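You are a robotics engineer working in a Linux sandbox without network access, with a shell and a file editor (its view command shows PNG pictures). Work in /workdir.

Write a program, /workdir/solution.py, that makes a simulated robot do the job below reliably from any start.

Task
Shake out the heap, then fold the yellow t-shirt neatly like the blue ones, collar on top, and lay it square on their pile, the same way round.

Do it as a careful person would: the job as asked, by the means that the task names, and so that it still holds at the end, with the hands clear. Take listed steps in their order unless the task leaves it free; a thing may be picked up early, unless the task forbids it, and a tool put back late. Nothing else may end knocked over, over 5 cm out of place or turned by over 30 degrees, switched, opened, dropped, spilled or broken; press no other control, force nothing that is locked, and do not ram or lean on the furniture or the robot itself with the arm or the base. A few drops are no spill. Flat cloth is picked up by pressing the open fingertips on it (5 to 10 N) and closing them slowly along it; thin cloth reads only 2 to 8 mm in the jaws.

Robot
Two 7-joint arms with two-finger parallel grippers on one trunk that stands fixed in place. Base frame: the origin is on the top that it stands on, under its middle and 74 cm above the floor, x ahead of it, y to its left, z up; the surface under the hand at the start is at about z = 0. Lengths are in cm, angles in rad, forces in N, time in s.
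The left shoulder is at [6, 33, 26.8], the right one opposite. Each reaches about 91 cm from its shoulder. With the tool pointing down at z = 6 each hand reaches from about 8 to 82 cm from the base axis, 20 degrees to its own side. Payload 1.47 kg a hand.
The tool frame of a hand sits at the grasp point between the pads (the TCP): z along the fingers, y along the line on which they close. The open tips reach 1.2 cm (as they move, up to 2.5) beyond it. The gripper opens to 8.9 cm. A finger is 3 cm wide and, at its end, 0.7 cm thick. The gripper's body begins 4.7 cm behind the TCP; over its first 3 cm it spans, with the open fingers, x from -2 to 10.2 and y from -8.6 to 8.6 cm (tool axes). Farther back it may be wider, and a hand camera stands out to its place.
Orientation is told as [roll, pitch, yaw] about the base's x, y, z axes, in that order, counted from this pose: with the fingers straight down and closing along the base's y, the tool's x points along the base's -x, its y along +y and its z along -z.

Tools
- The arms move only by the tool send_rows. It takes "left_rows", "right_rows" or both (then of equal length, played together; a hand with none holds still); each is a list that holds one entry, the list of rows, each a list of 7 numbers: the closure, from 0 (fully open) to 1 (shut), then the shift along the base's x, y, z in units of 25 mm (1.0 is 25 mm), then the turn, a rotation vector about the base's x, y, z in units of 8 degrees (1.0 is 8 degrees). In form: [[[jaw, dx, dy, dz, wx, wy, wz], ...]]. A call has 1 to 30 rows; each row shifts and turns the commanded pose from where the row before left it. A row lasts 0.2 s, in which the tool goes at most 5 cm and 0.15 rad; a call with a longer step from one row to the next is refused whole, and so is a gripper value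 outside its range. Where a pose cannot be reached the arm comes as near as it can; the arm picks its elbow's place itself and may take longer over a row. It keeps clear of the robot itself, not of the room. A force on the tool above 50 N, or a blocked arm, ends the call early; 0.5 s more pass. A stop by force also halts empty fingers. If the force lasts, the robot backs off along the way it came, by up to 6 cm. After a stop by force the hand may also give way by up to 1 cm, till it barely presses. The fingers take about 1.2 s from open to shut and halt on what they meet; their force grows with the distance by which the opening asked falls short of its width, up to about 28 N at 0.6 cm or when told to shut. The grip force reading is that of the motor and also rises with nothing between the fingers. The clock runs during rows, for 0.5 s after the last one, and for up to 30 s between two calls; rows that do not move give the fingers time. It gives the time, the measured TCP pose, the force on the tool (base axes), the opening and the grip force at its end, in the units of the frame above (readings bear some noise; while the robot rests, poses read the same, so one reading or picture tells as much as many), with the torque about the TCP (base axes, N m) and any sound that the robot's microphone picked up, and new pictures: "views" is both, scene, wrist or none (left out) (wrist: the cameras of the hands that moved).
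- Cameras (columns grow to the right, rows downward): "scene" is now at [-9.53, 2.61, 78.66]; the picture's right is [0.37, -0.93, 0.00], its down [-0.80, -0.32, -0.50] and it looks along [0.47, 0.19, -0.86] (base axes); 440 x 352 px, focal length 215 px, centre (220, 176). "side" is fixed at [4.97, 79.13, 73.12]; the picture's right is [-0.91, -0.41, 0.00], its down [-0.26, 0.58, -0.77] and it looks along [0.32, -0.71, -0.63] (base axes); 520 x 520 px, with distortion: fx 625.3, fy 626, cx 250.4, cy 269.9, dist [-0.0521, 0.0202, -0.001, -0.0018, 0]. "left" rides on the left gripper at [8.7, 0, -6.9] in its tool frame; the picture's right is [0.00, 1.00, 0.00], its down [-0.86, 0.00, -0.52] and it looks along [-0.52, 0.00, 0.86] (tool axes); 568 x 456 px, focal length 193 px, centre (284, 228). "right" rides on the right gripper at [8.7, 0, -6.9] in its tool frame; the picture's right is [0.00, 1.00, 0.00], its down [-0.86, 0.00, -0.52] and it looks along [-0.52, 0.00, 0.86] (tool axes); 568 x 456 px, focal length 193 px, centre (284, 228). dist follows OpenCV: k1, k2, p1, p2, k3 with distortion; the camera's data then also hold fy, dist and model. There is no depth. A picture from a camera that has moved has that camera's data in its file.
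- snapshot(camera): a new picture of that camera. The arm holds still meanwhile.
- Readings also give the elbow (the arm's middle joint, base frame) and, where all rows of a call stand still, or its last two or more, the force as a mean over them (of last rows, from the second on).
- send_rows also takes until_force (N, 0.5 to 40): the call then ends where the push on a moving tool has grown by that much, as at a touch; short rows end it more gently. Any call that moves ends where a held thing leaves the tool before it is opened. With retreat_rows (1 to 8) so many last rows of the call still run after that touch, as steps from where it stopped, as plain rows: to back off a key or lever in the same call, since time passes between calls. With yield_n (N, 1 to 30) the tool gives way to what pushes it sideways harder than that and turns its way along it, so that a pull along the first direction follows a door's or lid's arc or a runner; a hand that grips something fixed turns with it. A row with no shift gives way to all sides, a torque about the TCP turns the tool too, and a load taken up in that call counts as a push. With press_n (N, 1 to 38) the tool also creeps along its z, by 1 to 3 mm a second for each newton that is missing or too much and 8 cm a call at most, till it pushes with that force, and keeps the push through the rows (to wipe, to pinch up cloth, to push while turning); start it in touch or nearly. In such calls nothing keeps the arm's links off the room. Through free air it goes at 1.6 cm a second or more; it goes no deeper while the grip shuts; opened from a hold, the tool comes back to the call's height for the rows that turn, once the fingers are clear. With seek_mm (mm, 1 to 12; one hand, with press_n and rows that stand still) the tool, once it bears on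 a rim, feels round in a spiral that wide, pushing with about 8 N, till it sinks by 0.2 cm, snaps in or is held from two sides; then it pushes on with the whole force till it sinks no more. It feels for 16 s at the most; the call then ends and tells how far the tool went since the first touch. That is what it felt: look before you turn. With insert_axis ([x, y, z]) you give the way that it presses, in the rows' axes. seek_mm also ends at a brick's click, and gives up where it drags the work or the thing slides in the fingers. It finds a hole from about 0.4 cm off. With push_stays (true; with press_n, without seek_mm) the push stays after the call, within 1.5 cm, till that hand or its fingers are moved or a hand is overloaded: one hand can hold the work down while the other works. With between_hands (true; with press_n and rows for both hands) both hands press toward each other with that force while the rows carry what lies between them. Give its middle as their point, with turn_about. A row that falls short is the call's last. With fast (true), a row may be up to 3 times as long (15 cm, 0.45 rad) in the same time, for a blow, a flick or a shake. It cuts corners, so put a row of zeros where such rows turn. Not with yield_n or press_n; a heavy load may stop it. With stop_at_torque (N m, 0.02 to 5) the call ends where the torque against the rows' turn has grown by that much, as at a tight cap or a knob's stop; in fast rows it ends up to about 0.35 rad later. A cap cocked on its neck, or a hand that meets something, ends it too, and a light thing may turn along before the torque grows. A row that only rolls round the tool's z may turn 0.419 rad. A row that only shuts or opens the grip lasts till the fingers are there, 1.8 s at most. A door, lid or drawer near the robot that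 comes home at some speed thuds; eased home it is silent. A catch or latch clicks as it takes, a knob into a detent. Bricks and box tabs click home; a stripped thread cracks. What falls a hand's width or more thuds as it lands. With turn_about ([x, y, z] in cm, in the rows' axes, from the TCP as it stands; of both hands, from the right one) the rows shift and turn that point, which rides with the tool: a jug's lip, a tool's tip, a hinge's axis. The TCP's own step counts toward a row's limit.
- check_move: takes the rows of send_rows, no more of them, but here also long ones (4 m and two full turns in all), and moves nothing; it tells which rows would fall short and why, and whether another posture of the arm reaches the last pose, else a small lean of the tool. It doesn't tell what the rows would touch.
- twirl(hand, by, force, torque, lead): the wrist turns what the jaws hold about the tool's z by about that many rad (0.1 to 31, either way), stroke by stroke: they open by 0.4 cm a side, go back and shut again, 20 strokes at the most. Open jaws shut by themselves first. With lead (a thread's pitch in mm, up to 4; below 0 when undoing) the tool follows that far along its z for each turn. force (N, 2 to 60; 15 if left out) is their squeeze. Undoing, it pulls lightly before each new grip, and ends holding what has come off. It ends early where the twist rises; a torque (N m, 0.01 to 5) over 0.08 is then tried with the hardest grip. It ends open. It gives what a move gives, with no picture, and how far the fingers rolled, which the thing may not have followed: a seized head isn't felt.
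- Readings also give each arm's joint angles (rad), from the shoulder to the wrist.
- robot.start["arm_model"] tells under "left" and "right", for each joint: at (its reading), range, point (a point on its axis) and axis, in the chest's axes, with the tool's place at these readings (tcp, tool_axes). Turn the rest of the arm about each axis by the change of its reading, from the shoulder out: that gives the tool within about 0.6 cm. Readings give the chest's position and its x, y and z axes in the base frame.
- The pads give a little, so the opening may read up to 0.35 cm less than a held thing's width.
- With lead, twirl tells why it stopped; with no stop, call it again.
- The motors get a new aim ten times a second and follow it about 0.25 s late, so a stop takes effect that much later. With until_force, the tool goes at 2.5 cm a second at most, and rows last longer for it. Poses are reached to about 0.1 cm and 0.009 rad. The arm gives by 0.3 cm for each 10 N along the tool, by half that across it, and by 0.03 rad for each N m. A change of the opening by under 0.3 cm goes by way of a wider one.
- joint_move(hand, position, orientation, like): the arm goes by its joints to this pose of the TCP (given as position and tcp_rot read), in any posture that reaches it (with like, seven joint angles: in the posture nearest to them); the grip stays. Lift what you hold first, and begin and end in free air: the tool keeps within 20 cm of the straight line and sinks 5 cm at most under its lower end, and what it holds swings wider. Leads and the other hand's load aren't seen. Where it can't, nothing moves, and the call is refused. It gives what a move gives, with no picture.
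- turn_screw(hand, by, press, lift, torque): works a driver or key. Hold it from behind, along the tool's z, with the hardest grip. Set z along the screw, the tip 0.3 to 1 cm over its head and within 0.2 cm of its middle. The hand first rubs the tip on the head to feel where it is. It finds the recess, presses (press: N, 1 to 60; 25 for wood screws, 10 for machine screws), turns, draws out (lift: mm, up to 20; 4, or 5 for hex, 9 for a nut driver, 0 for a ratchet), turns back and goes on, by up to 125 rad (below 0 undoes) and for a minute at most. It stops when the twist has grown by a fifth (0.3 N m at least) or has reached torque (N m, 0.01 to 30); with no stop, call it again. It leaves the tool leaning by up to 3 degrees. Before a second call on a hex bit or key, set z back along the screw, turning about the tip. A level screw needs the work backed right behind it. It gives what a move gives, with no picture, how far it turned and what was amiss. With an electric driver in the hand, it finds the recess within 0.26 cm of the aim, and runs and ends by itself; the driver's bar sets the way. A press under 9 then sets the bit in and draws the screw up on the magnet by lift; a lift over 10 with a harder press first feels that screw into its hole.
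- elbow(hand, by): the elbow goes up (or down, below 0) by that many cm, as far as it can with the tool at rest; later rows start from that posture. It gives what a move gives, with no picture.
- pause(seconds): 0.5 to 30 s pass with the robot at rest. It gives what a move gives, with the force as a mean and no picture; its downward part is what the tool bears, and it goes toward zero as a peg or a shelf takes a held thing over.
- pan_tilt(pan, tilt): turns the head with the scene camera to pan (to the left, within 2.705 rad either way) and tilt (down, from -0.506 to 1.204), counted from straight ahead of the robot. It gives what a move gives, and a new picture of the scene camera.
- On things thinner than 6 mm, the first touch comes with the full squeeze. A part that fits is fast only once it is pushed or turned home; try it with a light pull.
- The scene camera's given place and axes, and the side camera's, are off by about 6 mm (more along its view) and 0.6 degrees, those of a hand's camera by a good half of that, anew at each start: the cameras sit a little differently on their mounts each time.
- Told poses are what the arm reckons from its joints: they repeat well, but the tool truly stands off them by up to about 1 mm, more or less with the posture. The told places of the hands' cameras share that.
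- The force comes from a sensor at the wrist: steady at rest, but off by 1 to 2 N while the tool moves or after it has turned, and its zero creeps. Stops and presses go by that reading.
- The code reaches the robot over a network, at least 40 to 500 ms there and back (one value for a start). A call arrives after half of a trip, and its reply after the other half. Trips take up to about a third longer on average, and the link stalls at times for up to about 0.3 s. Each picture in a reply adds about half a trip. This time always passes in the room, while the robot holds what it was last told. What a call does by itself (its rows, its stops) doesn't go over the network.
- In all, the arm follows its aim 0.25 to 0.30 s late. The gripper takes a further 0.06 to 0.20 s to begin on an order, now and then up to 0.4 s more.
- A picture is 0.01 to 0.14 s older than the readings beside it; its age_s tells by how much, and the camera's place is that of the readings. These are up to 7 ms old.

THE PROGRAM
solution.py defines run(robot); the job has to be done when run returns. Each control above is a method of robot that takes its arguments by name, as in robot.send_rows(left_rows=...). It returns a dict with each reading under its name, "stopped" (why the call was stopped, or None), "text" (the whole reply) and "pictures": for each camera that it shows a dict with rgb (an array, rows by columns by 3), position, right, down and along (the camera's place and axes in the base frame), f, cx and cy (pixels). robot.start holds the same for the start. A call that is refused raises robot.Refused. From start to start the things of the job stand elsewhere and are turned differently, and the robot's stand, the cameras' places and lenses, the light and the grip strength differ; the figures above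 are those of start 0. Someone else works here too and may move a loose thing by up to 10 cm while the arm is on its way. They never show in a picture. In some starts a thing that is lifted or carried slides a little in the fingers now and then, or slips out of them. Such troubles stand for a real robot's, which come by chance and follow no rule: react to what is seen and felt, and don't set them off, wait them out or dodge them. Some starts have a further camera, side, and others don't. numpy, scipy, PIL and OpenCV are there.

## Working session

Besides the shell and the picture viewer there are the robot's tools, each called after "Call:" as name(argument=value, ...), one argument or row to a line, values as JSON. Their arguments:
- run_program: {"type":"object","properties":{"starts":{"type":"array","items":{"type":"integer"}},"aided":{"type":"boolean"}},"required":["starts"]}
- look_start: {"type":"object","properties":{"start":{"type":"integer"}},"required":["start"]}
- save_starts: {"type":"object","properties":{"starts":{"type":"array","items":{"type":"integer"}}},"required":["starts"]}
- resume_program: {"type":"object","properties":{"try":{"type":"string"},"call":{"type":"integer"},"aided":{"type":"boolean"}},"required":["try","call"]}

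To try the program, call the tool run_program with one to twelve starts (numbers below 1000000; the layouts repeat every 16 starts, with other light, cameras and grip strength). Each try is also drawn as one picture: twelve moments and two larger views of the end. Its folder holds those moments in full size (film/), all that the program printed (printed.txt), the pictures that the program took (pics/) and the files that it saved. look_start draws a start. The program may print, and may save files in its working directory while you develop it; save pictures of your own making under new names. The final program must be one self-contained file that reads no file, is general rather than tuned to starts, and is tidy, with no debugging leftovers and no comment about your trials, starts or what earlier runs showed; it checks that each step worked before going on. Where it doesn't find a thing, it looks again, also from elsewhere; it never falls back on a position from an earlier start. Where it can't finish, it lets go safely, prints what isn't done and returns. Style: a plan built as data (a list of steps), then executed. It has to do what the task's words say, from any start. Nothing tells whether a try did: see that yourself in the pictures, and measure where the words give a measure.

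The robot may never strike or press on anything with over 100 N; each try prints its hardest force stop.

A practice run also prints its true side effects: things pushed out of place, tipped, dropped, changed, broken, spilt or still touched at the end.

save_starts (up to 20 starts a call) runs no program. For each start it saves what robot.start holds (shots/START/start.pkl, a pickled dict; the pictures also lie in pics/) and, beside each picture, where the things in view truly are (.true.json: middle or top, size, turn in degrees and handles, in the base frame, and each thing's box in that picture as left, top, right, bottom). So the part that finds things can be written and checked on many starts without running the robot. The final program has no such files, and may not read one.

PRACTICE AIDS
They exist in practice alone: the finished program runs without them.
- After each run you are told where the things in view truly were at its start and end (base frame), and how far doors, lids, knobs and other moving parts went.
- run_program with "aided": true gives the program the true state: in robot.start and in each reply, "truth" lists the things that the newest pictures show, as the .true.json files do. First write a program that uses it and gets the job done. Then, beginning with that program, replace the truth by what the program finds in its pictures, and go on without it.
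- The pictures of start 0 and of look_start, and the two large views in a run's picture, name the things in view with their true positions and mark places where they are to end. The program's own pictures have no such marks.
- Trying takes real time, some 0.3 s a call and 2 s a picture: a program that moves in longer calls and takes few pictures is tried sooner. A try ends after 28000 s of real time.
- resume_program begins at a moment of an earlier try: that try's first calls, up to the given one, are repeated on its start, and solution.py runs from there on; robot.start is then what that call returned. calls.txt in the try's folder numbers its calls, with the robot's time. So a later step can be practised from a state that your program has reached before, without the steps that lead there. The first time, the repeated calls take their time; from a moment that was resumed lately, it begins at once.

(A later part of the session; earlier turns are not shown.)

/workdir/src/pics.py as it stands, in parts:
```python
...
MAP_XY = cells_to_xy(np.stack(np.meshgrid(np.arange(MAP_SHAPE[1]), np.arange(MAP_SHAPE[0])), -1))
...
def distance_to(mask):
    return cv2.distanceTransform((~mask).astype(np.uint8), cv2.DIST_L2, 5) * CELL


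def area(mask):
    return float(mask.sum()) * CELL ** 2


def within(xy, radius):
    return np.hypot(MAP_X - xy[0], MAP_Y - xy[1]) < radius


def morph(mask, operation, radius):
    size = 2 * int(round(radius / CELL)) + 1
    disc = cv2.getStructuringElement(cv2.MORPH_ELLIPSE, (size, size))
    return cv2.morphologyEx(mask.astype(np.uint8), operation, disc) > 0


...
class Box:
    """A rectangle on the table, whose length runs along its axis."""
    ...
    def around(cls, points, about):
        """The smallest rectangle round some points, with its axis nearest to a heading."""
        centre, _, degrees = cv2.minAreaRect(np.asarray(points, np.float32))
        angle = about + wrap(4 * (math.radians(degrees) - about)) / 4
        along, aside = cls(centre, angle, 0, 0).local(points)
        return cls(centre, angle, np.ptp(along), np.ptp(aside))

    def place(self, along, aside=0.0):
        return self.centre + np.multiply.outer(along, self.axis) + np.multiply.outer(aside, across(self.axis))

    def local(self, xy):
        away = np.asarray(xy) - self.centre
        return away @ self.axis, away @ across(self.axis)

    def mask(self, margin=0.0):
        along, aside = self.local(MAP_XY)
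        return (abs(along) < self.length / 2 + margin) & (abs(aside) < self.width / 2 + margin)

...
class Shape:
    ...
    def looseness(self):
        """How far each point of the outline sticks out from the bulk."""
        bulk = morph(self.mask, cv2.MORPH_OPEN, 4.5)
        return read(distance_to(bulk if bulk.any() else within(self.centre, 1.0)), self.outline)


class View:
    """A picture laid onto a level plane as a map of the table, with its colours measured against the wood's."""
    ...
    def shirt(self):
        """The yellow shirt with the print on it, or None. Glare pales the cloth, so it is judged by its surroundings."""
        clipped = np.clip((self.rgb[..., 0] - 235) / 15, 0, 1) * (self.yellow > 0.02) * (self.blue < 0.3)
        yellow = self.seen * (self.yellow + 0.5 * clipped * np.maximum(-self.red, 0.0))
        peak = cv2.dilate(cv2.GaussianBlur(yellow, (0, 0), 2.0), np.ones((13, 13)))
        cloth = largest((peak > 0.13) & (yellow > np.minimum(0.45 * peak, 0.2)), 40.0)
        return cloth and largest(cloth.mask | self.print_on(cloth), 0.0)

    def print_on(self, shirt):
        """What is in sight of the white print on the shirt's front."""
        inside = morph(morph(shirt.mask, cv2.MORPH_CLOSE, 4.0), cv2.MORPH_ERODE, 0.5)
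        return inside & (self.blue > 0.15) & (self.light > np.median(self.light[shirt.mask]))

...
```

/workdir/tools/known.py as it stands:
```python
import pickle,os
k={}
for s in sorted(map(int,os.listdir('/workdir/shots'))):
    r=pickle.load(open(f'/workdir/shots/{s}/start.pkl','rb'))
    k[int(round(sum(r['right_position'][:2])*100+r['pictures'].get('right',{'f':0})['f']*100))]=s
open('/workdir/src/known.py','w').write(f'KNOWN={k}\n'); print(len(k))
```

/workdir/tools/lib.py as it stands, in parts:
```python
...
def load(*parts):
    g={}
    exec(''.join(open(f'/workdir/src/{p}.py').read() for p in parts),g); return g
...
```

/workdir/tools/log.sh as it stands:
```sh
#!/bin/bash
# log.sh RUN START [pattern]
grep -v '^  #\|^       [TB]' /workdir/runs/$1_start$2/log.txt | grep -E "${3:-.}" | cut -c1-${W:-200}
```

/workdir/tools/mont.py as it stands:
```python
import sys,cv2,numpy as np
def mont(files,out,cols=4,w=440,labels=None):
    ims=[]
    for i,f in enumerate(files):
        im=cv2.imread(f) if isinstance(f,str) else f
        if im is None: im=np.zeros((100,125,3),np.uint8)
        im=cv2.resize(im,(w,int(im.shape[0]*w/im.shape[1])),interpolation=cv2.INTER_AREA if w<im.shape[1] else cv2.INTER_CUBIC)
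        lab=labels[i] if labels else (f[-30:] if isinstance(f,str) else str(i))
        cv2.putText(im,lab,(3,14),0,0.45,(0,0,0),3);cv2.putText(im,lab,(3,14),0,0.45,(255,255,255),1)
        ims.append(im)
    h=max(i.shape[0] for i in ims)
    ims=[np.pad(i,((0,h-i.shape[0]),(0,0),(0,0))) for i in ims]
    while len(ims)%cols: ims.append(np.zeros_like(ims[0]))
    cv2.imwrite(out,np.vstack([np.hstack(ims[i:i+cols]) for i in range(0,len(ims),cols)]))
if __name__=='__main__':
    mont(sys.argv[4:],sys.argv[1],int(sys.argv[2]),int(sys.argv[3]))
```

View /workdir/view/a.png

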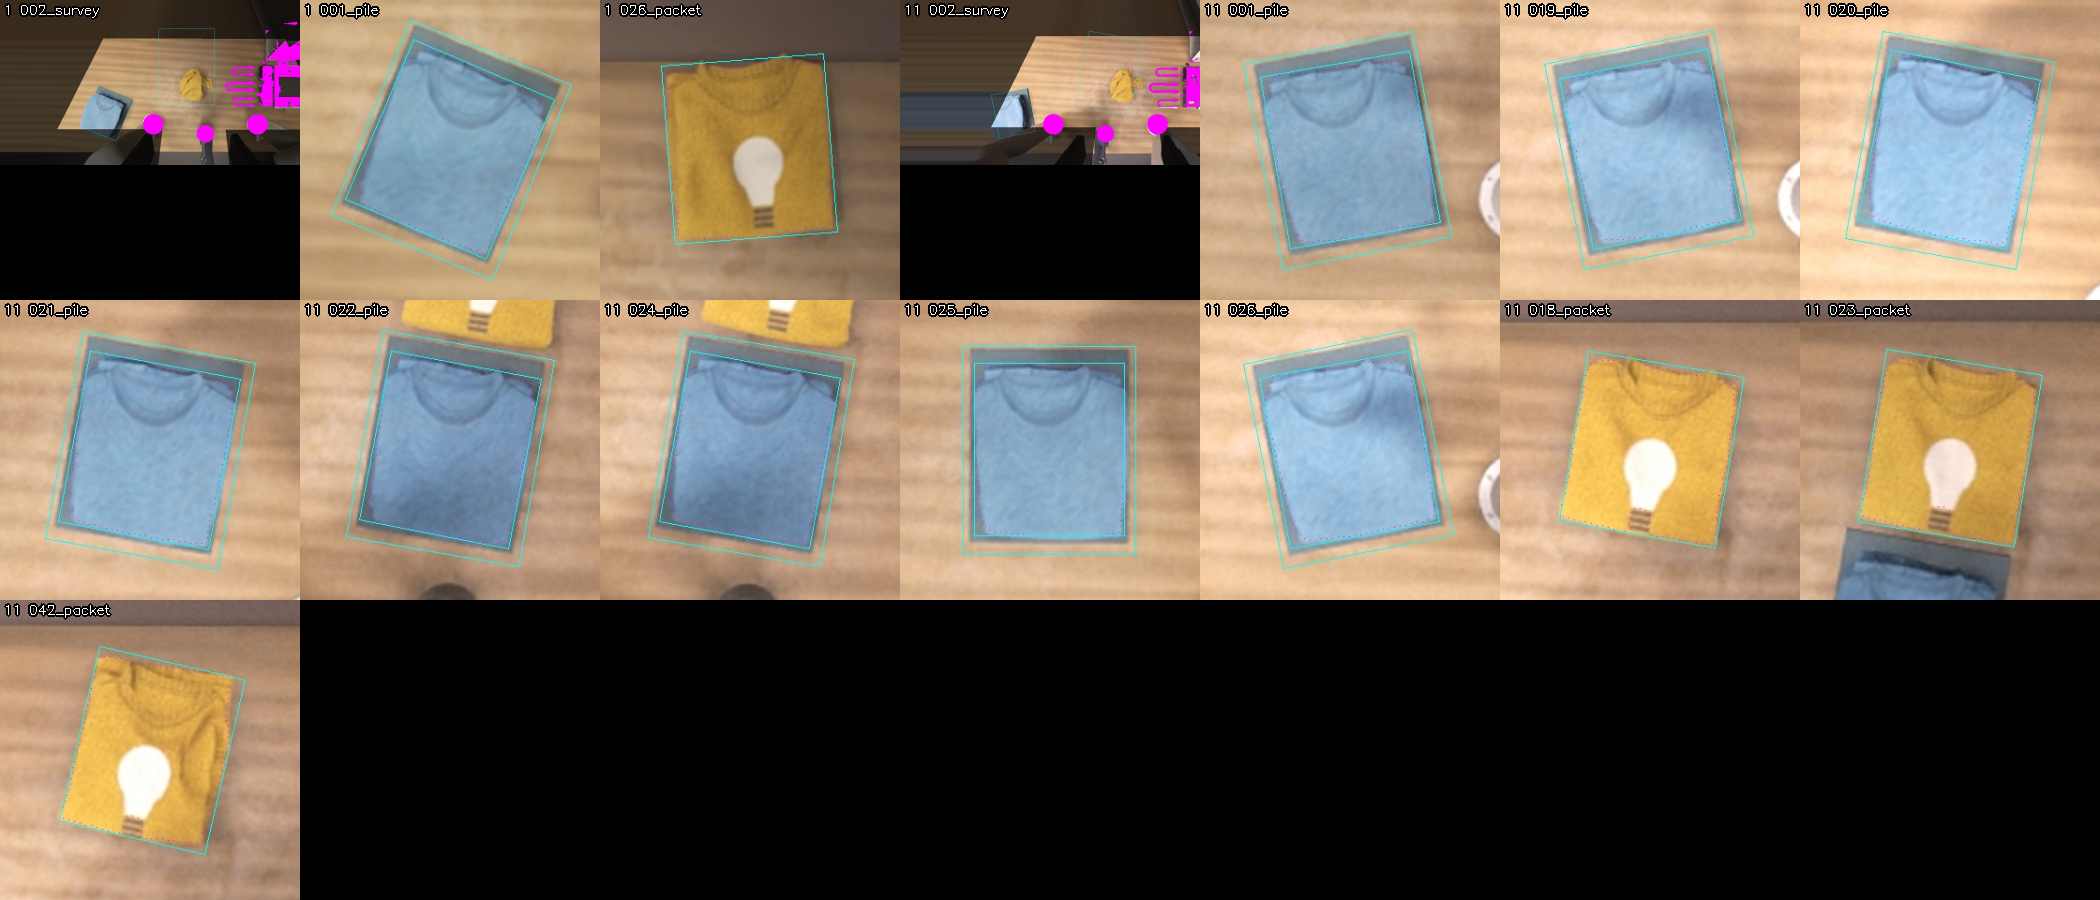

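```bash
cd /workdir && grep -c 'at 50 N (the' runs/026*/log.txt runs/027*/log.txt runs/023*/log.txt | grep -v ':0'; sed -n '/^push (13-51.8j)/,+4p' runs/027_start8/log.txt | head -5 | cut -c1-330
```

```text
runs/027_start11/log.txt:8
runs/023_start2/log.txt:3
push (13-51.8j) -0.01 (-2.9+12.9j) 0.85
  #146 r1275 t399.8  L[31.7 103.9 13.2] F[0.2 -0.3 1.6] o8.88 j7 0.1 ez34 R[31.9 -18.1 40.3] F[-0.6 0.9 -0.5] o8.88 j7 1.1 ez54
  #147 r1279 t405.1 stopped in row 6 (left hand): the force on the tool changed by as much as was asked; the commanded pose now lies on the row's line, as far along as the tool got L[31.6 103.9 2.5] F[0.1 -0.1 0.8] o8.88 j7 0.1 ez30 R[32.0 -18.1 40.3] F[-0.7 0.7 -0.2] o8.88 j7 1.1 ez54
off left [0.75 0.01] [ 31.9 104.2  -0.6] stopped in row 6 (left hand): the force on the tool changed by as much as was asked; the commanded pose now lies on the row's line, as far along as the tool got
  #148 r1280 t407.3  L[31.4 103.6 11.6] F[-0.3 0.1 0.0] o8.88 j7 0.0 ez39 R[31.9 -18.1 40.3] F[-0.5 0.6 -0.6] o8.88 j7 1.1 ez54
```

```bash
cd /workdir && cat > /tmp/pkz.py <<'E'
import glob,pickle,sys
for f in sorted(glob.glob('/workdir/runs/02[3-7]_start*/v*_packet.pkl')+glob.glob('/workdir/runs/02[3-7]_start*/v*_strip.pkl')+glob.glob('/workdir/runs/02[3-7]_start*/v*_load.pkl')):
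    p,t=pickle.load(open(f,'rb'))
    y=[x for x in t or [] if x['name']=='yellow t-shirt']
    if y: print(f.split('/')[3].replace('_start','/'),f.split('/')[4][1:-4],y[0]['top_z'],end=' | ')
print(); print(y[0])
E
timeout 100 python3 /tmp/pkz.py | cut -c1-5000; timeout 100 python3 - <<'E' 2>/dev/null
import sys,glob; sys.path.insert(0,'/workdir/tools')
from mont import mont
fs=sorted(glob.glob('/workdir/runs/027_start8/v*_pile.jpg'))[:16]
mont(fs,'/workdir/view/a.png',8,220,[f[-13:-9] for f in fs])
E
```

```text
023/11 015_strip 4.0 | 023/11 016_packet 4.2 | 023/11 020_packet 4.2 | 023/11 021_load 8.4 | 023/11 022_load 8.4 | 023/11 023_load 8.3 | 023/11 024_load 8.3 | 023/12 014_strip 4.6 | 023/12 015_packet 4.2 | 023/12 020_packet 4.2 | 023/12 021_load 8.6 | 023/12 022_load 8.6 | 023/12 023_load 8.6 | 023/12 024_load 8.6 | 023/12 025_load 8.6 | 023/13 015_strip 4.3 | 023/13 016_packet 5.6 | 023/13 020_packet 5.6 | 023/13 021_load 9.1 | 023/13 022_load 9.1 | 023/13 023_load 9.0 | 023/13 024_load 9.0 | 023/13 025_load 9.0 | 023/13 026_load 8.7 | 023/13 027_load 8.8 | 023/7 015_strip 4.2 | 023/7 016_packet 4.6 | 023/7 020_packet 4.6 | 023/7 021_load 8.9 | 023/7 022_load 8.9 | 023/7 023_load 8.8 | 023/7 024_load 8.8 | 026/10 017_strip 3.6 | 026/10 018_packet 6.3 | 026/10 022_packet 6.3 | 026/10 023_packet 6.3 | 026/10 024_packet 6.3 | 026/10 025_packet 6.3 | 026/10 026_packet 6.3 | 026/10 027_packet 6.3 | 026/10 028_packet 6.3 | 026/10 029_packet 6.3 | 026/10 030_packet 6.3 | 026/10 031_packet 6.3 | 026/10 032_packet 6.3 | 026/10 033_packet 6.3 | 026/10 034_packet 6.3 | 026/10 035_packet 6.3 | 026/10 036_packet 6.3 | 026/10 037_packet 6.3 | 026/10 038_packet 6.3 | 026/10 039_packet 6.3 | 026/10 040_packet 6.3 | 026/10 041_packet 6.3 | 026/10 042_packet 6.3 | 026/10 043_packet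 6.3 | 026/12 021_strip 3.6 | 026/13 012_strip 4.4 | 026/13 013_packet 4.3 | 026/13 017_packet 4.3 | 026/13 018_load 8.4 | 026/13 019_load 8.4 | 026/13 020_load 8.4 | 026/13 021_load 8.4 | 026/14 015_strip 4.2 | 026/14 016_packet 4.6 | 026/14 020_packet 4.6 | 026/14 021_load 9.0 | 026/14 022_load 9.0 | 026/14 023_load 9.0 | 026/14 024_load 9.0 | 026/3 013_strip 3.5 | 026/3 014_packet 4.0 | 026/3 018_packet 4.0 | 026/3 019_load 8.4 | 026/3 020_load 8.4 | 026/3 021_load 8.4 | 026/3 022_load 8.4 | 026/4 014_strip 4.1 | 026/4 015_packet 5.3 | 026/4 019_packet 5.3 | 026/4 020_load 9.5 | 026/4 021_load 9.5 | 026/4 022_load 9.5 | 026/4 023_load 9.5 | 026/6 011_strip 3.8 | 026/6 012_packet 4.1 | 026/6 016_packet 4.1 | 026/6 017_load 8.3 | 026/6 018_load 8.3 | 026/6 019_load 8.3 | 026/6 020_load 8.3 | 026/7 014_strip 3.6 | 026/7 015_packet 4.4 | 026/7 019_packet 4.4 | 026/7 020_load 8.6 | 026/7 021_load 8.6 | 026/7 022_load 8.6 | 026/7 023_load 8.6 | 026/9 012_strip 3.2 | 026/9 013_packet 5.5 | 026/9 017_packet 5.5 | 026/9 018_load 9.4 | 026/9 019_load 9.4 | 026/9 020_load 9.4 | 026/9 021_load 9.4 | 027/0 013_strip 3.4 | 027/0 014_packet 3.7 | 027/0 017_packet 3.7 | 027/0 018_load 8.1 | 027/0 019_load 8.1 | 027/0 020_load 8.1 | 027/0 021_load 8.1 | 027/1 025_strip 3.9 | 027/1 026_packet 4.5 | 027/10 016_strip 3.3 | 027/10 017_packet 5.4 | 027/10 021_packet 5.4 | 027/10 022_load 10.2 | 027/10 023_load 10.2 | 027/10 024_load 10.2 | 027/10 025_load 10.2 | 027/10 026_load 10.2 | 027/11 017_strip 3.4 | 027/11 018_packet 3.7 | 027/11 023_packet 3.7 | 027/11 041_strip 3.6 | 027/11 042_packet 4.8 | 027/14 015_strip 3.9 | 027/14 016_packet 4.1 | 027/14 020_packet 4.1 | 027/14 021_load 8.8 | 027/14 022_load 8.8 | 027/14 023_load 8.8 | 027/14 024_load 8.8 | 027/14 025_load 8.8 | 027/15 020_strip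 3.7 | 027/15 021_packet 3.8 | 027/15 025_packet 3.8 | 027/15 026_load 8.2 | 027/15 027_load 8.2 | 027/15 028_load 8.2 | 027/15 029_load 8.2 | 027/15 030_load 8.2 | 027/8 013_strip 3.3 | 027/8 014_packet 3.5 | 027/9 025_strip 3.4 | 027/9 026_packet 4.8 | 027/9 030_packet 4.8 | 027/9 031_load 8.3 | 027/9 032_load 8.3 | 027/9 033_load 8.3 | 027/9 034_load 8.3 | 027/9 035_load 8.3 | 
{'name': 'yellow t-shirt', 'centre': [10.8, 73.7, 6.3], 'corners': [[-2.2, 67.3, 6.9], [18.8, 60.6, 5.2], [25.0, 79.2, 6.3], [3.7, 86.6, 7.5]], 'top_z': 8.3, 'own_corners': [[22.4, 72.7, 6.0], [20.3, 67.6, 6.0], [10.5, 67.4, 6.0], [9.7, 79.7, 5.9]], 'lies_open': 0.27, 'neck': [22.3, 70.2, 5.7]}
```

View /workdir/view/a.png

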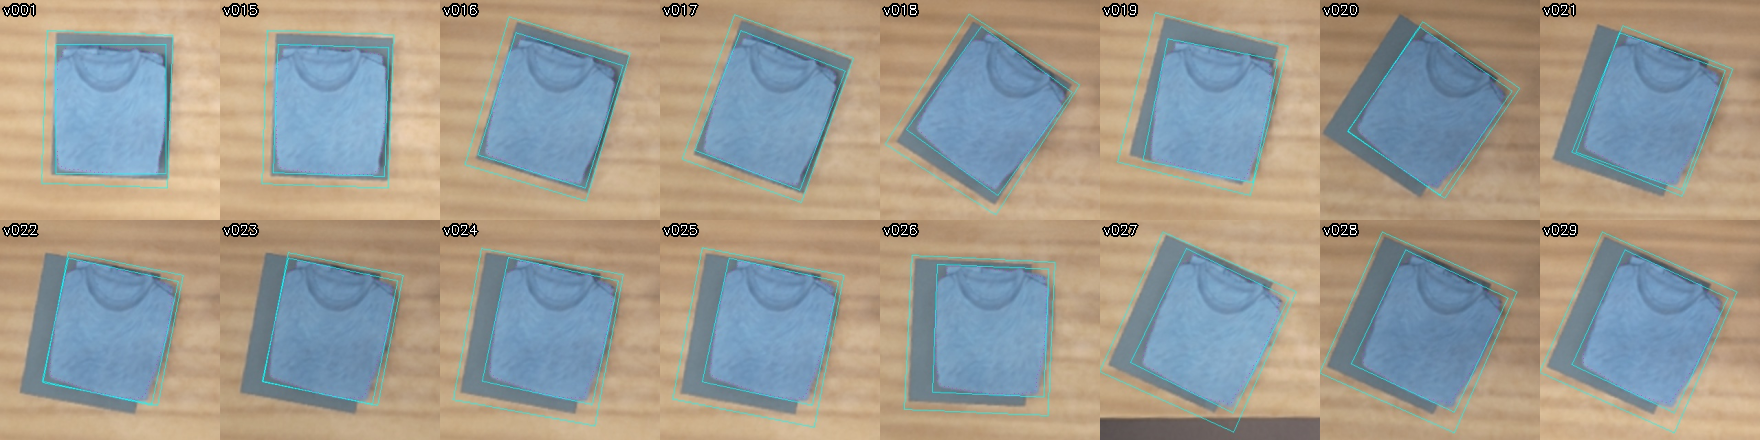

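```bash
cd /workdir && cat tools/lib.py | head -30; cat > /tmp/pkv.py <<'E'
import glob,pickle,sys,cv2,numpy as np
sys.path.insert(0,'/workdir/tools')
from mont import mont
L=[]
for d in sorted(glob.glob('/workdir/runs/02[3-7]_start*')):
    seen=set()
    for f in sorted(glob.glob(d+'/v*_packet.pkl')):
        p,t=pickle.load(open(f,'rb'))
        y=[x for x in t or [] if x['name']=='yellow t-shirt']
        if y and y[0]['top_z'] not in seen:
            seen.add(y[0]['top_z']); L.append((y[0]['top_z'],f))
L.sort()
pickle.dump(L,open('/tmp/packets.pkl','wb'))
fs=[]
for z,f in L:
    im=cv2.imread(f[:-3]+'jpg')[40:-40,40:-40]; g=im[...,1].astype(float); m=np.median(g[60:180,60:180])
    o=f'/tmp/pk{len(fs)}.png'; cv2.imwrite(o,np.clip(128+(g/m-1)*500,0,255).astype(np.uint8)); fs.append(o)
mont(fs,'/workdir/view/a.png',7,240,[f"{z} {f.split('/')[3].replace('_start','/')}" for z,f in L])
E
timeout 100 python3 /tmp/pkv.py 2>&1 | tail -3
```

```text
import sys,glob,pickle,os
os.makedirs('/tmp/fake',exist_ok=True); os.chdir('/tmp/fake')
sys.path.insert(0,'/workdir/tools')
from mont import mont
def load(*parts):
    g={}
    exec(''.join(open(f'/workdir/src/{p}.py').read() for p in parts),g); return g
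def survey(n,tag):
    return pickle.load(open(glob.glob(f'/workdir/runs/02[12]_start{n}/v*_{tag}.pkl')[0],'rb'))
```

View /workdir/view/a.png

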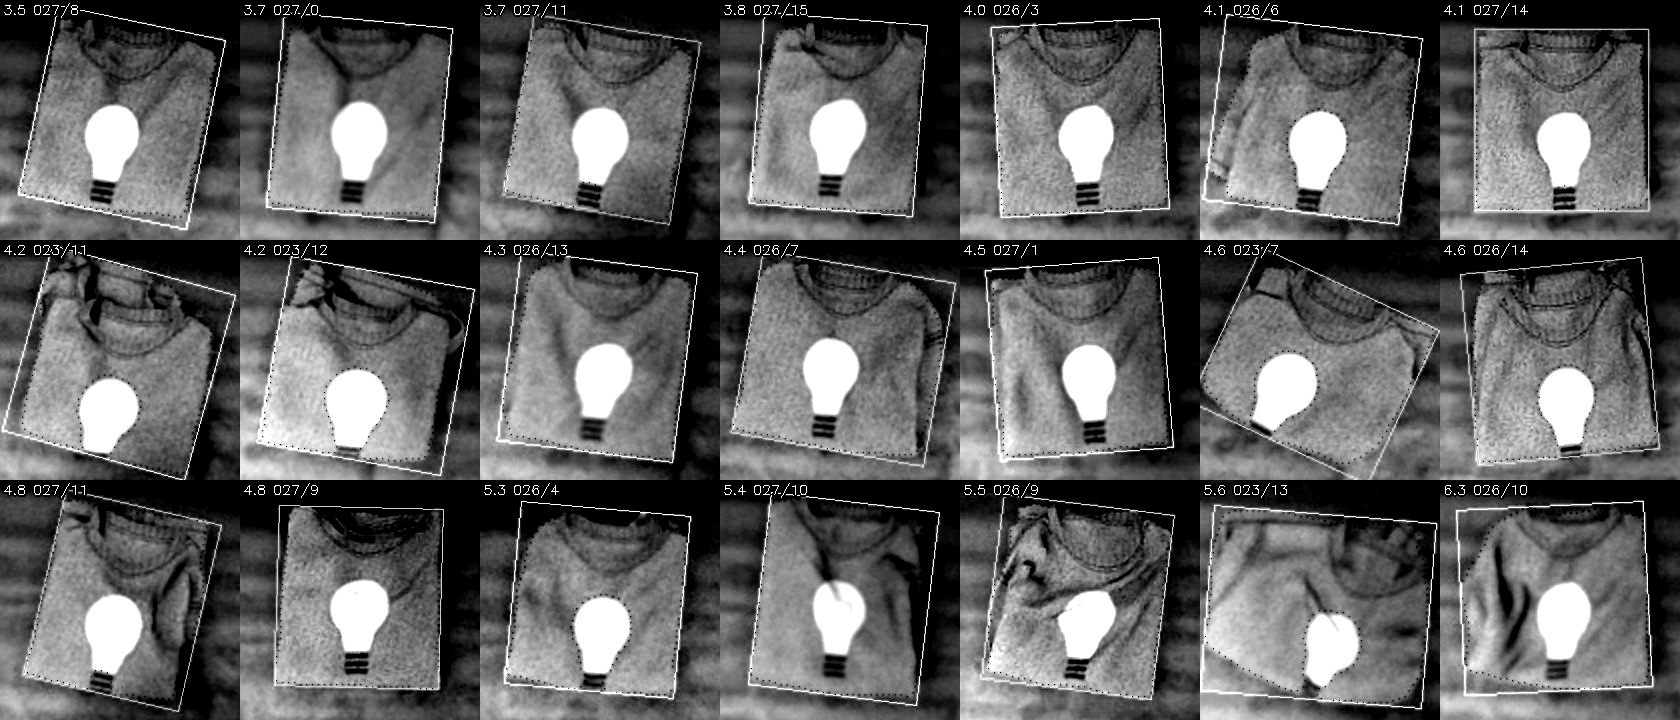

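```bash
cd /workdir && cat > /tmp/pkm.py <<'E'
import sys; sys.path.insert(0,'/workdir/tools')
from lib import *
g=load('head','arms','pics','table'); globals().update(g)
L=pickle.load(open('/tmp/packets.pkl','rb'))
def shade(view,shirt,fine,broad):
    cloth = morph(shirt.mask, cv2.MORPH_ERODE, 0.5) & (distance_to(view.print_on(shirt)) > 1.0)
    b,f=(cv2.GaussianBlur(view.light*cloth,(0,0),s)/np.maximum(cv2.GaussianBlur(np.float32(cloth),(0,0),s),1e-3) for s in (broad,fine))
    return (b-f)*(cloth&morph(shirt.mask,cv2.MORPH_ERODE,1.0))
for z,f in L:
    p,t=pickle.load(open(f,'rb')); v=View(p,2.0); s=v.shirt(); packet=Box.around(s.outline,0.0)
    front=v.print_on(s); aside=packet.local(MAP_XY[front].mean(0))[1]
    plain = (Box(packet.place(-2.0), packet.angle, packet.length - 4.0, packet.width).mask()
             & ~within(packet.place(packet.length / 2 - 1.0), 9.5) & ~Box(packet.place(-packet.length / 2, aside), packet.angle, 12.0, 6.0).mask())
    out=[]
    for fine,broad,ths in((1.6,8,(0.035,0.05,0.065)),(1.6,4,(0.02,0.03,0.04)),(2,12,(0.05,0.07,0.09))):
        d=shade(v,s,fine,broad)*plain
        out.append(' '.join(f'{area(d>th):5.1f}' for th in ths)+f' m{d.max():.3f}')
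    print(z,f.split('/')[3].replace('_start','/').ljust(7),' | '.join(out))
E
timeout 300 python3 /tmp/pkm.py 2>&1 | tail -24
```

```text
3.5 027/8     1.1   0.0   0.0 m0.039 |   2.2   0.0   0.0 m0.028 |   0.0   0.0   0.0 m0.040
3.7 027/0     3.5   0.9   0.1 m0.073 |   3.6   0.7   0.2 m0.048 |   1.6   0.0   0.0 m0.069
3.7 027/11    4.8   3.0   2.1 m0.095 |   4.4   2.2   1.1 m0.046 |   3.2   2.1   1.0 m0.102
3.8 027/15    6.1   0.5   0.0 m0.055 |   5.6   0.6   0.0 m0.035 |   0.3   0.0   0.0 m0.053
4.0 026/3     7.4   3.4   0.4 m0.070 |   6.4   1.8   0.1 m0.042 |   4.9   0.6   0.0 m0.076
4.1 026/6     6.5   2.4   1.1 m0.089 |   7.3   3.1   1.4 m0.067 |   2.2   0.0   0.0 m0.070
4.1 027/14    4.9   2.5   0.9 m0.071 |   4.1   0.8   0.0 m0.036 |   3.2   1.1   0.0 m0.080
4.2 023/11    8.5   4.9   2.5 m0.127 |   8.8   4.8   2.6 m0.077 |   5.4   1.9   0.9 m0.115
4.2 023/12   11.6   6.2   3.4 m0.167 |  10.1   5.4   3.1 m0.105 |   7.4   3.1   2.4 m0.174
4.3 026/13   11.8   6.3   2.9 m0.078 |  10.9   3.6   0.7 m0.043 |   8.0   2.9   0.0 m0.083
4.4 026/7    12.1   6.2   4.1 m0.138 |  13.2   6.4   3.8 m0.095 |   7.1   3.9   1.6 m0.132
4.5 027/1    17.7  10.1   5.2 m0.089 |  17.5   7.6   3.4 m0.056 |  10.9   4.8   0.3 m0.095
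4.6 023/7     4.1   1.6   1.1 m0.150 |   4.1   1.4   0.8 m0.095 |   1.7   1.0   0.4 m0.142
4.6 026/14   10.8   2.4   0.4 m0.108 |  12.6   2.2   0.9 m0.066 |   4.6   0.7   0.3 m0.113
4.8 027/11   16.6  11.6   6.5 m0.119 |  16.1  11.6   7.2 m0.076 |  12.4   4.1   0.5 m0.124
4.8 027/9     3.2   0.7   0.0 m0.055 |   4.1   1.0   0.0 m0.035 |   0.0   0.0   0.0 m0.050
5.3 026/4    11.2   5.9   1.2 m0.079 |  11.9   2.6   1.0 m0.048 |   9.1   3.2   0.0 m0.084
5.4 027/10    7.9   5.2   3.6 m0.178 |   8.8   5.6   2.6 m0.120 |   6.4   4.4   3.1 m0.178
5.5 026/9    28.4  16.7   9.9 m0.162 |  30.1  18.1   9.8 m0.125 |  19.3  10.5   5.6 m0.159
5.6 023/13   21.7  13.2   8.6 m0.124 |  22.0  12.0   6.1 m0.075 |  16.9   9.1   4.5 m0.126
6.3 026/10   29.0  24.4  19.4 m0.251 |  28.0  19.6  15.1 m0.160 |  29.1  23.9  17.8 m0.254
```

```bash
cd /workdir && timeout 100 python3 - <<'E' 2>/dev/null
import sys,glob,re; sys.path.insert(0,'/workdir/tools')
from mont import mont
fs=[];ls=[]
for s,lo in((1,26),(11,23),(5,17),(7,15)):
    for f in sorted(glob.glob(f'/workdir/runs/027_start{s}/v*.jpg')):
        n,tag=re.search(r'v(\d+)_(\w+)',f).groups()
        if int(n)>lo and tag in('heap','line','diag'): fs.append(f); ls.append(f'{s} {n} {tag}')
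mont(fs[:48],'/workdir/view/a.png',8,240,ls[:48])
E
for s in 1 5 7; do W=110 tools/log.sh 027 $s 'SETBACK' | sed 's/SETBACK//' | tr '\n' ';'; echo; done
```

```text
 lay it flat by the hem the shirt lies with its front up; see that it lies flat the shirt lies with its front up; see that it is folded neatly the folded shirt is creased; take its lowest corner the lowest corner cannot be taken; take its lowest corner the lowest corner cannot be taken; lay it out by the sleeves the collar does not lie free;
 lay it flat by the hem the shirt lies with its front up; see that it lies flat the shirt lies with its front up; see that it lies flat a corner of the hem is turned in; fold in the left side the side is folded in too far; lay it out by the sleeves the collar does not lie free; lay it out by the sleeves the collar does not lie free; take its lowest corner the left arm fell short;
 see that it lies flat a corner of the hem is turned in; fold in the left side the side is folded in too far; lay it flat by the hem the shirt lies with its front up; lay it out by the sleeves the collar does not lie free; see that it lies flat the shirt lies with its front up;
```

View /workdir/view/a.png

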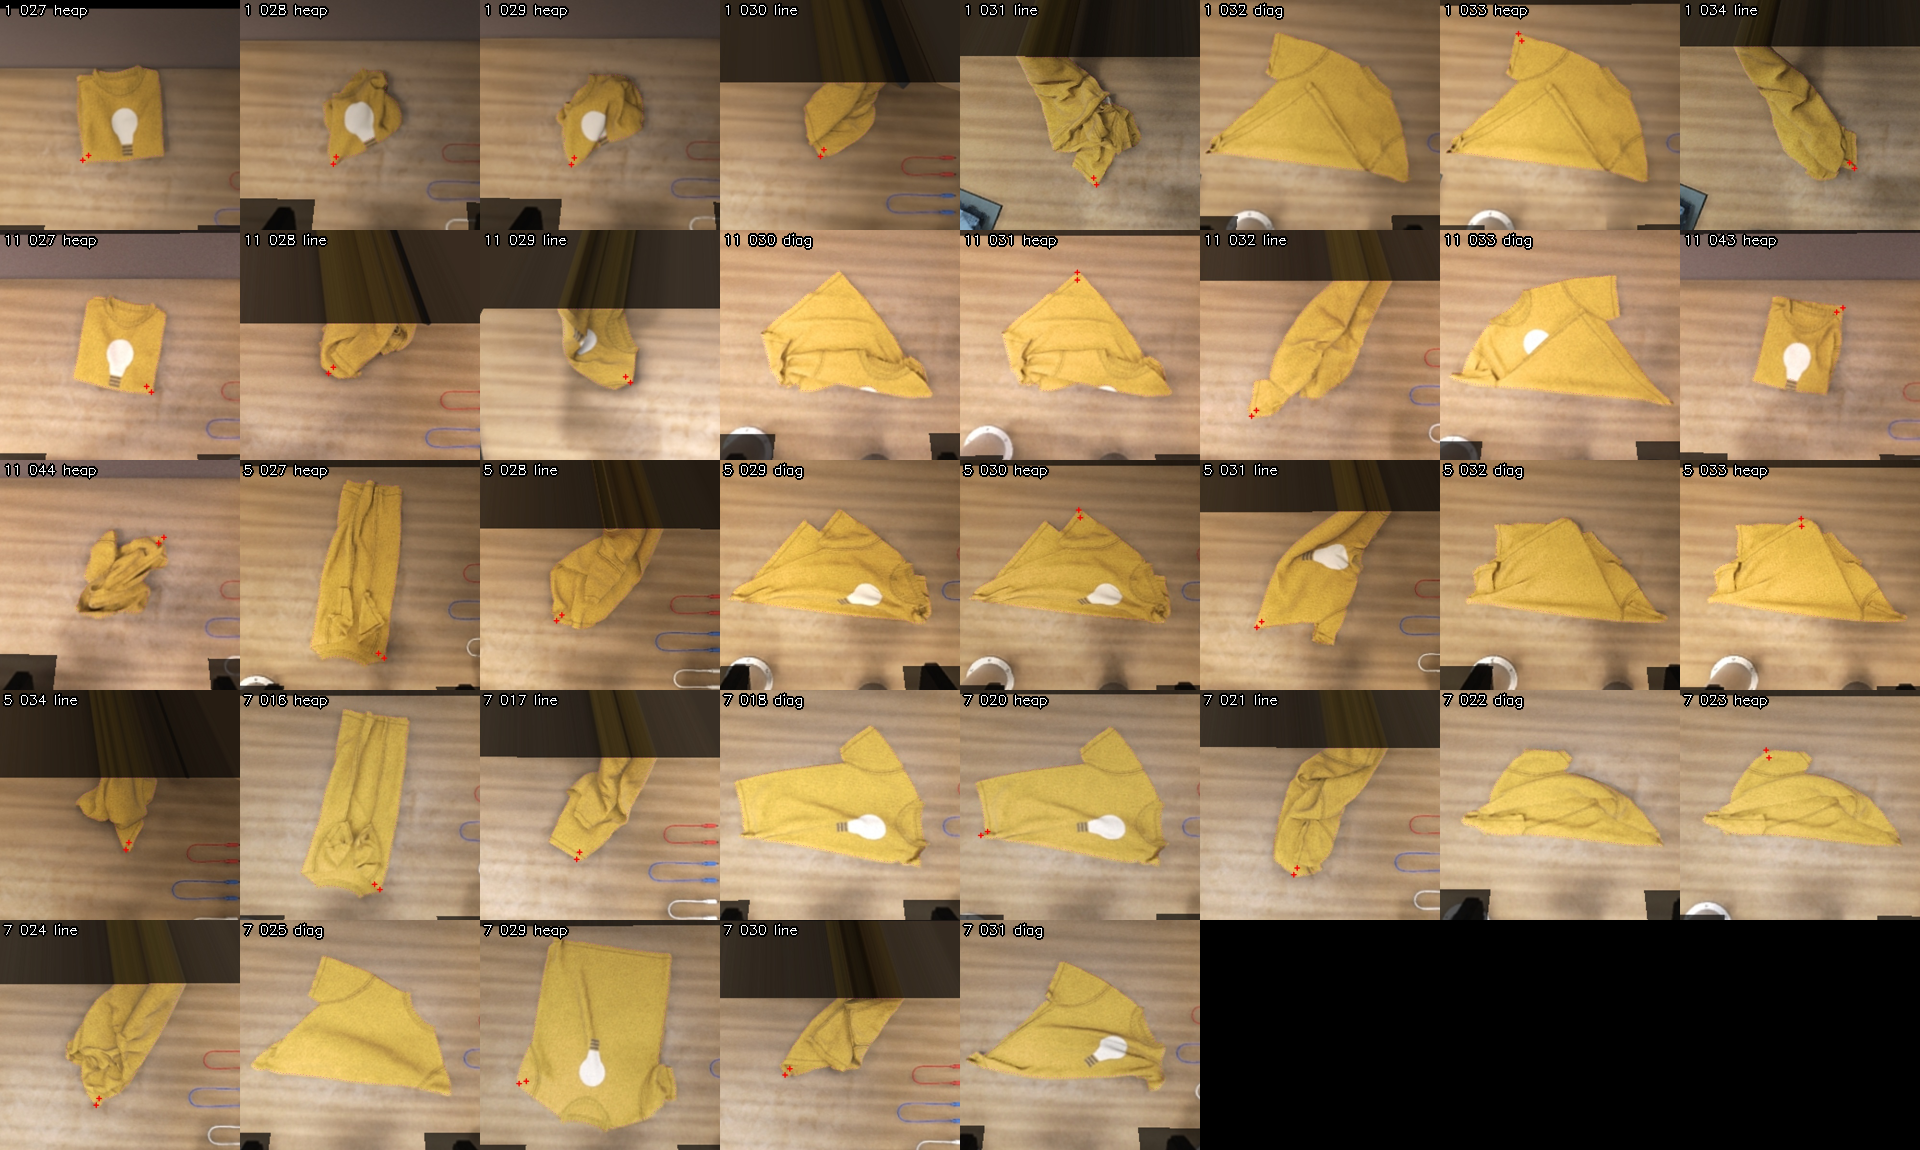

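```bash
cd /workdir && for s in 0 1 2 5 6 7 8 9 10 11 14 15; do echo "$s: $(W=60 tools/log.sh 027 $s '^collar' | sed 's/collar//; s/ 0.0x[0-9.]*>/>/' | tr '\n' ';')"; done; echo;  for s in 0 1 2 5 6 7 8 9 10 11 14 15; do echo "$s: $(W=60 tools/log.sh 027 $s '^hem ' | sed 's/hem//' | tr '\n' ';')"; done; cat tools/build.sh; head -c 300 src/known.py; ls shots
```

```text
0: 
1:  <44.8 -4.5 121.9deg> 0.16 1198.5; <46.0 -4.6 130.8deg> 0.29 1217.1875; <40.3 -6.8 123.3deg> 0.23 947.375; <38.8 -5.9 109.6deg> 0.42 1169.1875;
2:  <40.1 -1.3 138.5deg> 0.32 803.8125; <44.5 -10.9 132.4deg> 0.3 1098.6875; <37.6 -13.0 123.7deg> 0.31 918.0625; <37.7 -10.7 128.4deg> 0.39 967.375;
5:  <45.9 -9.4 125.8deg> 0.25 1145.0; <44.1 -9.7 125.8deg> 0.27 1068.625; <39.2 -11.6 118.3deg> 0.3 889.625; <38.2 -11.1 129.2deg> 0.41 905.3125; <49.2 20.1 -175.7deg> 0.49 875.0;
6:  <45.0 -0.5 121.2deg> 0.26 1208.9375; <46.8 19.0 151.6deg> 0.49 813.5625; <44.6 2.0 125.8deg> 0.18 1182.5; <33.9 -2.5 106.4deg> 0.25 905.25;
7:  <50.9 -15.2 127.6deg> 0.19 1216.375; <42.8 -7.0 150.6deg> 0.52 754.25; <47.2 -12.9 127.6deg> 0.18 1029.9375; <41.7 -17.8 118.1deg> 0.31 907.25;
8: 
9:  <45.2 -5.7 126.9deg> 0.3 1201.3125; <46.3 -4.1 132.4deg> 0.19 1219.5; <39.6 -7.0 122.3deg> 0.23 906.0625;
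10:  <50.1 -11.0 124.4deg> 0.17 1172.5;
11:  <38.1 -16.8 122.7deg> 0.21 1018.5625; <45.8 13.5 -152.3deg> 0.32 1038.1875; <44.2 22.5 -140.3deg> 0.51 838.4375; <45.7 19.9 -141.3deg> 0.21 1078.6875;
14:  <46.3 -4.8 123.7deg> 0.19 1069.25;
15:  <45.6 5.0 123.0deg> 0.19 1118.3125;

0:  34.0 0.94 1345; 34.0 0.95 1346;
1:  24.4 0.64 1196; 31.9 0.88 990; 24.4 0.67 1218; 31.3 0.91 1147; 24.5 0.65 948; 34.0 0.96 1210; 25.3 0.64 1169;
2:  23.7 0.64 804; 33.5 0.94 1088; 24.8 0.64 1098; 34.1 0.97 1273; 24.7 0.68 918; 32.8 0.93 1226; 24.3 0.58 967; 44.4 0.47 515; 42.3 0.58 485; 44.0 0.55 505; 42.8 0.65 598; 39.9 0.7 581; 43.8 0.59 609;
5:  24.3 0.66 1144; 31.2 0.88 968; 24.5 0.65 1069; 32.4 0.95 1187; 24.0 0.69 888; 32.3 0.94 1076; 31.9 0.92 1449; 25.1 0.59 902; 24.8 0.65 876;
6:  24.8 0.67 1211; 31.8 0.91 981; 39.3 0.83 1028; 39.0 0.83 1028; 27.4 0.64 817; 24.7 0.65 1184; 32.9 0.93 1346; 11.6 0.37 907; 29.9 0.8 1268; 33.7 0.94 1489;
7:  24.4 0.64 1216; 30.6 0.9 1104; 32.5 0.93 1346; 38.6 0.81 1125; 38.6 0.81 1122; 29.5 0.7 749; 23.9 0.64 1034; 30.4 0.87 1394; 23.8 0.67 911; 33.1 0.95 1300;
8:  34.0 0.95 1189; 34.0 0.95 1187;
9:  24.7 0.66 1203; 31.6 0.82 1028; 24.5 0.65 1225; 33.3 0.95 1123; 24.6 0.66 911; 33.4 0.93 1194;
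10:  24.5 0.66 1175; 31.7 0.9 1046; 32.3 0.95 1687;
11:  24.4 0.65 1024; 35.1 0.65 1044; 33.2 0.94 1167; 21.4 0.71 845; 23.8 0.64 1081; 34.0 0.96 1066;
14:  23.7 0.66 1068; 32.9 0.94 1372;
15:  23.7 0.64 1122; 32.6 0.93 1289; 33.0 0.93 1649; 32.7 0.94 1661; 32.3 0.93 1656;
#!/bin/bash
cd /workdir; cat "$@" > solution.py; python3 -m py_compile solution.py && date
KNOWN={23628: 0, 22094: 1, 21027: 2, 21365: 3, 22224: 4, 21721: 5, 23447: 6, 20412: 7, 23969: 8, 22170: 9, 21680: 10, 17944: 11, 24289: 12, 21538: 13, 22029: 14, 24157: 15}
0
1
10
11
12
13
14
15
2
3
4
5
6
7
8
9
```

```bash
cd /workdir && grep -B7 'SETBACK fold in the right side the left arm' runs/027_start14/log.txt | grep -v '       [TB]' | cut -c1-330; grep -B6 'SETBACK take its lowest corner the left arm' runs/027_start5/log.txt | grep -v '       [TB]' | cut -c1-330; cat > /tmp/loose.py <<'E'
import sys; sys.path.insert(0,'/workdir/tools')
from lib import *
g=load('head','arms','pics','table'); globals().update(g)
for d in sorted(glob.glob('/workdir/runs/02[67]_start*')):
    p,t=pickle.load(open(sorted(glob.glob(d+'/v*_heap.pkl'))[0],'rb')); s=View(p,1.0).shirt()
    print(d[14:].replace('_start','/'),round(float(s.looseness().max()),1),end=' | ')
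print()
for z,f in pickle.load(open('/tmp/packets.pkl','rb')):
    p,t=pickle.load(open(f,'rb')); print(round(float(View(p,1.0).shirt().looseness().max()),1),end=' ')
print()
for f in glob.glob('/workdir/runs/027*/v*_strip.pkl'):
    p,t=pickle.load(open(f,'rb')); print(round(float(View(p,1.0).shirt().looseness().max()),1),end=' ')
E
timeout 200 python3 /tmp/loose.py
```

```text
  #75 r868 t185.8  L[62.3 -0.1 20.9] F[-0.1 0.0 0.2] o5.04 j7 -1.6 ez38 R[33.5 -11.7 19.8] F[-0.3 0.4 0.6] o5.0 j7 0.7 ez56
elbow left 1.32
  #76 r869 t187.2  L[62.4 -0.0 20.8] F[-0.1 -0.2 0.2] o4.24 j7 -1.6 ez38 R[33.5 -11.2 19.1] F[-0.2 0.3 0.7] o4.28 j7 0.7 ez56
off left [7.9  0.57] [67.7 -3.  13. ] left hand out of reach, approached as far as the arm can: row 1 (row 1: joint 1 at its end (1 is at the shoulder); short by 1.2 cm and 0.087 rad)
off right [4.76 0.11] [33.8 -8.  13. ] left hand out of reach, approached as far as the arm can: row 1 (row 1: joint 1 at its end (1 is at the shoulder); short by 1.2 cm and 0.087 rad)
  #77 r870 t188.3  L[62.4 -0.0 20.8] F[-0.1 -0.2 0.2] o4.24 j7 -1.6 ez38 R[33.5 -11.2 19.1] F[-0.3 0.4 0.7] o4.28 j7 0.7 ez56
elbow left 1.27
SETBACK fold in the right side the left arm fell short
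  #319 r3240 t823.5  L[25.3 16.3 40.6] F[0.0 -0.2 -0.2] o8.88 j7 0.6 ez50 R[61.9 -10.1 12.6] F[0.0 -0.4 -1.3] o0.43 j7 2.0 ez52
  #321 r3254 t826.4  L[39.6 -1.9 19.9] F[0.9 0.1 -0.6] o4.87 j7 0.5 ez56 R[61.9 -10.1 12.6] F[-0.2 -0.6 -1.0] o0.43 j7 2.0 ez52
off left [6.64 0.07] [42.7 -5.8 13. ] left hand out of reach, approached as far as the arm can: row 7 (row 7: the arm would meet the other arm; short by 1.9 cm and 0.017 rad)
  #322 r3260 t828.0  L[39.6 -1.9 20.0] F[-0.1 -0.3 -0.4] o4.27 j7 0.5 ez56 R[61.9 -10.1 12.6] F[-0.4 -0.4 -1.2] o0.43 j7 2.0 ez52
off left [6.73 0.07] [42.7 -5.8 13. ] left hand out of reach, approached as far as the arm can: row 1 (row 1: the arm would meet the other arm; short by 3.3 cm and 0.035 rad)
SETBACK take its lowest corner the left arm fell short
026/0 5.2 | 026/10 5.4 | 026/11 5.5 | 026/12 4.9 | 026/13 5.4 | 026/14 5.4 | 026/15 5.5 | 026/3 5.4 | 026/4 5.3 | 026/6 5.2 | 026/7 5.2 | 026/9 5.5 | 027/0 5.2 | 027/1 5.3 | 027/10 5.2 | 027/11 5.5 | 027/14 5.4 | 027/15 5.5 | 027/2 5.5 | 027/5 5.3 | 027/6 5.4 | 027/7 5.2 | 027/8 5.0 | 027/9 5.4 | 
1.8 1.6 1.8 1.6 1.6 1.4 1.8 1.4 1.2 1.4 1.6 1.8 1.6 1.8 1.8 2.4 1.6 1.4 1.4 1.2 1.2 
1.8 1.2 1.8 1.6 1.8 1.6 1.8 1.8 1.9 
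```

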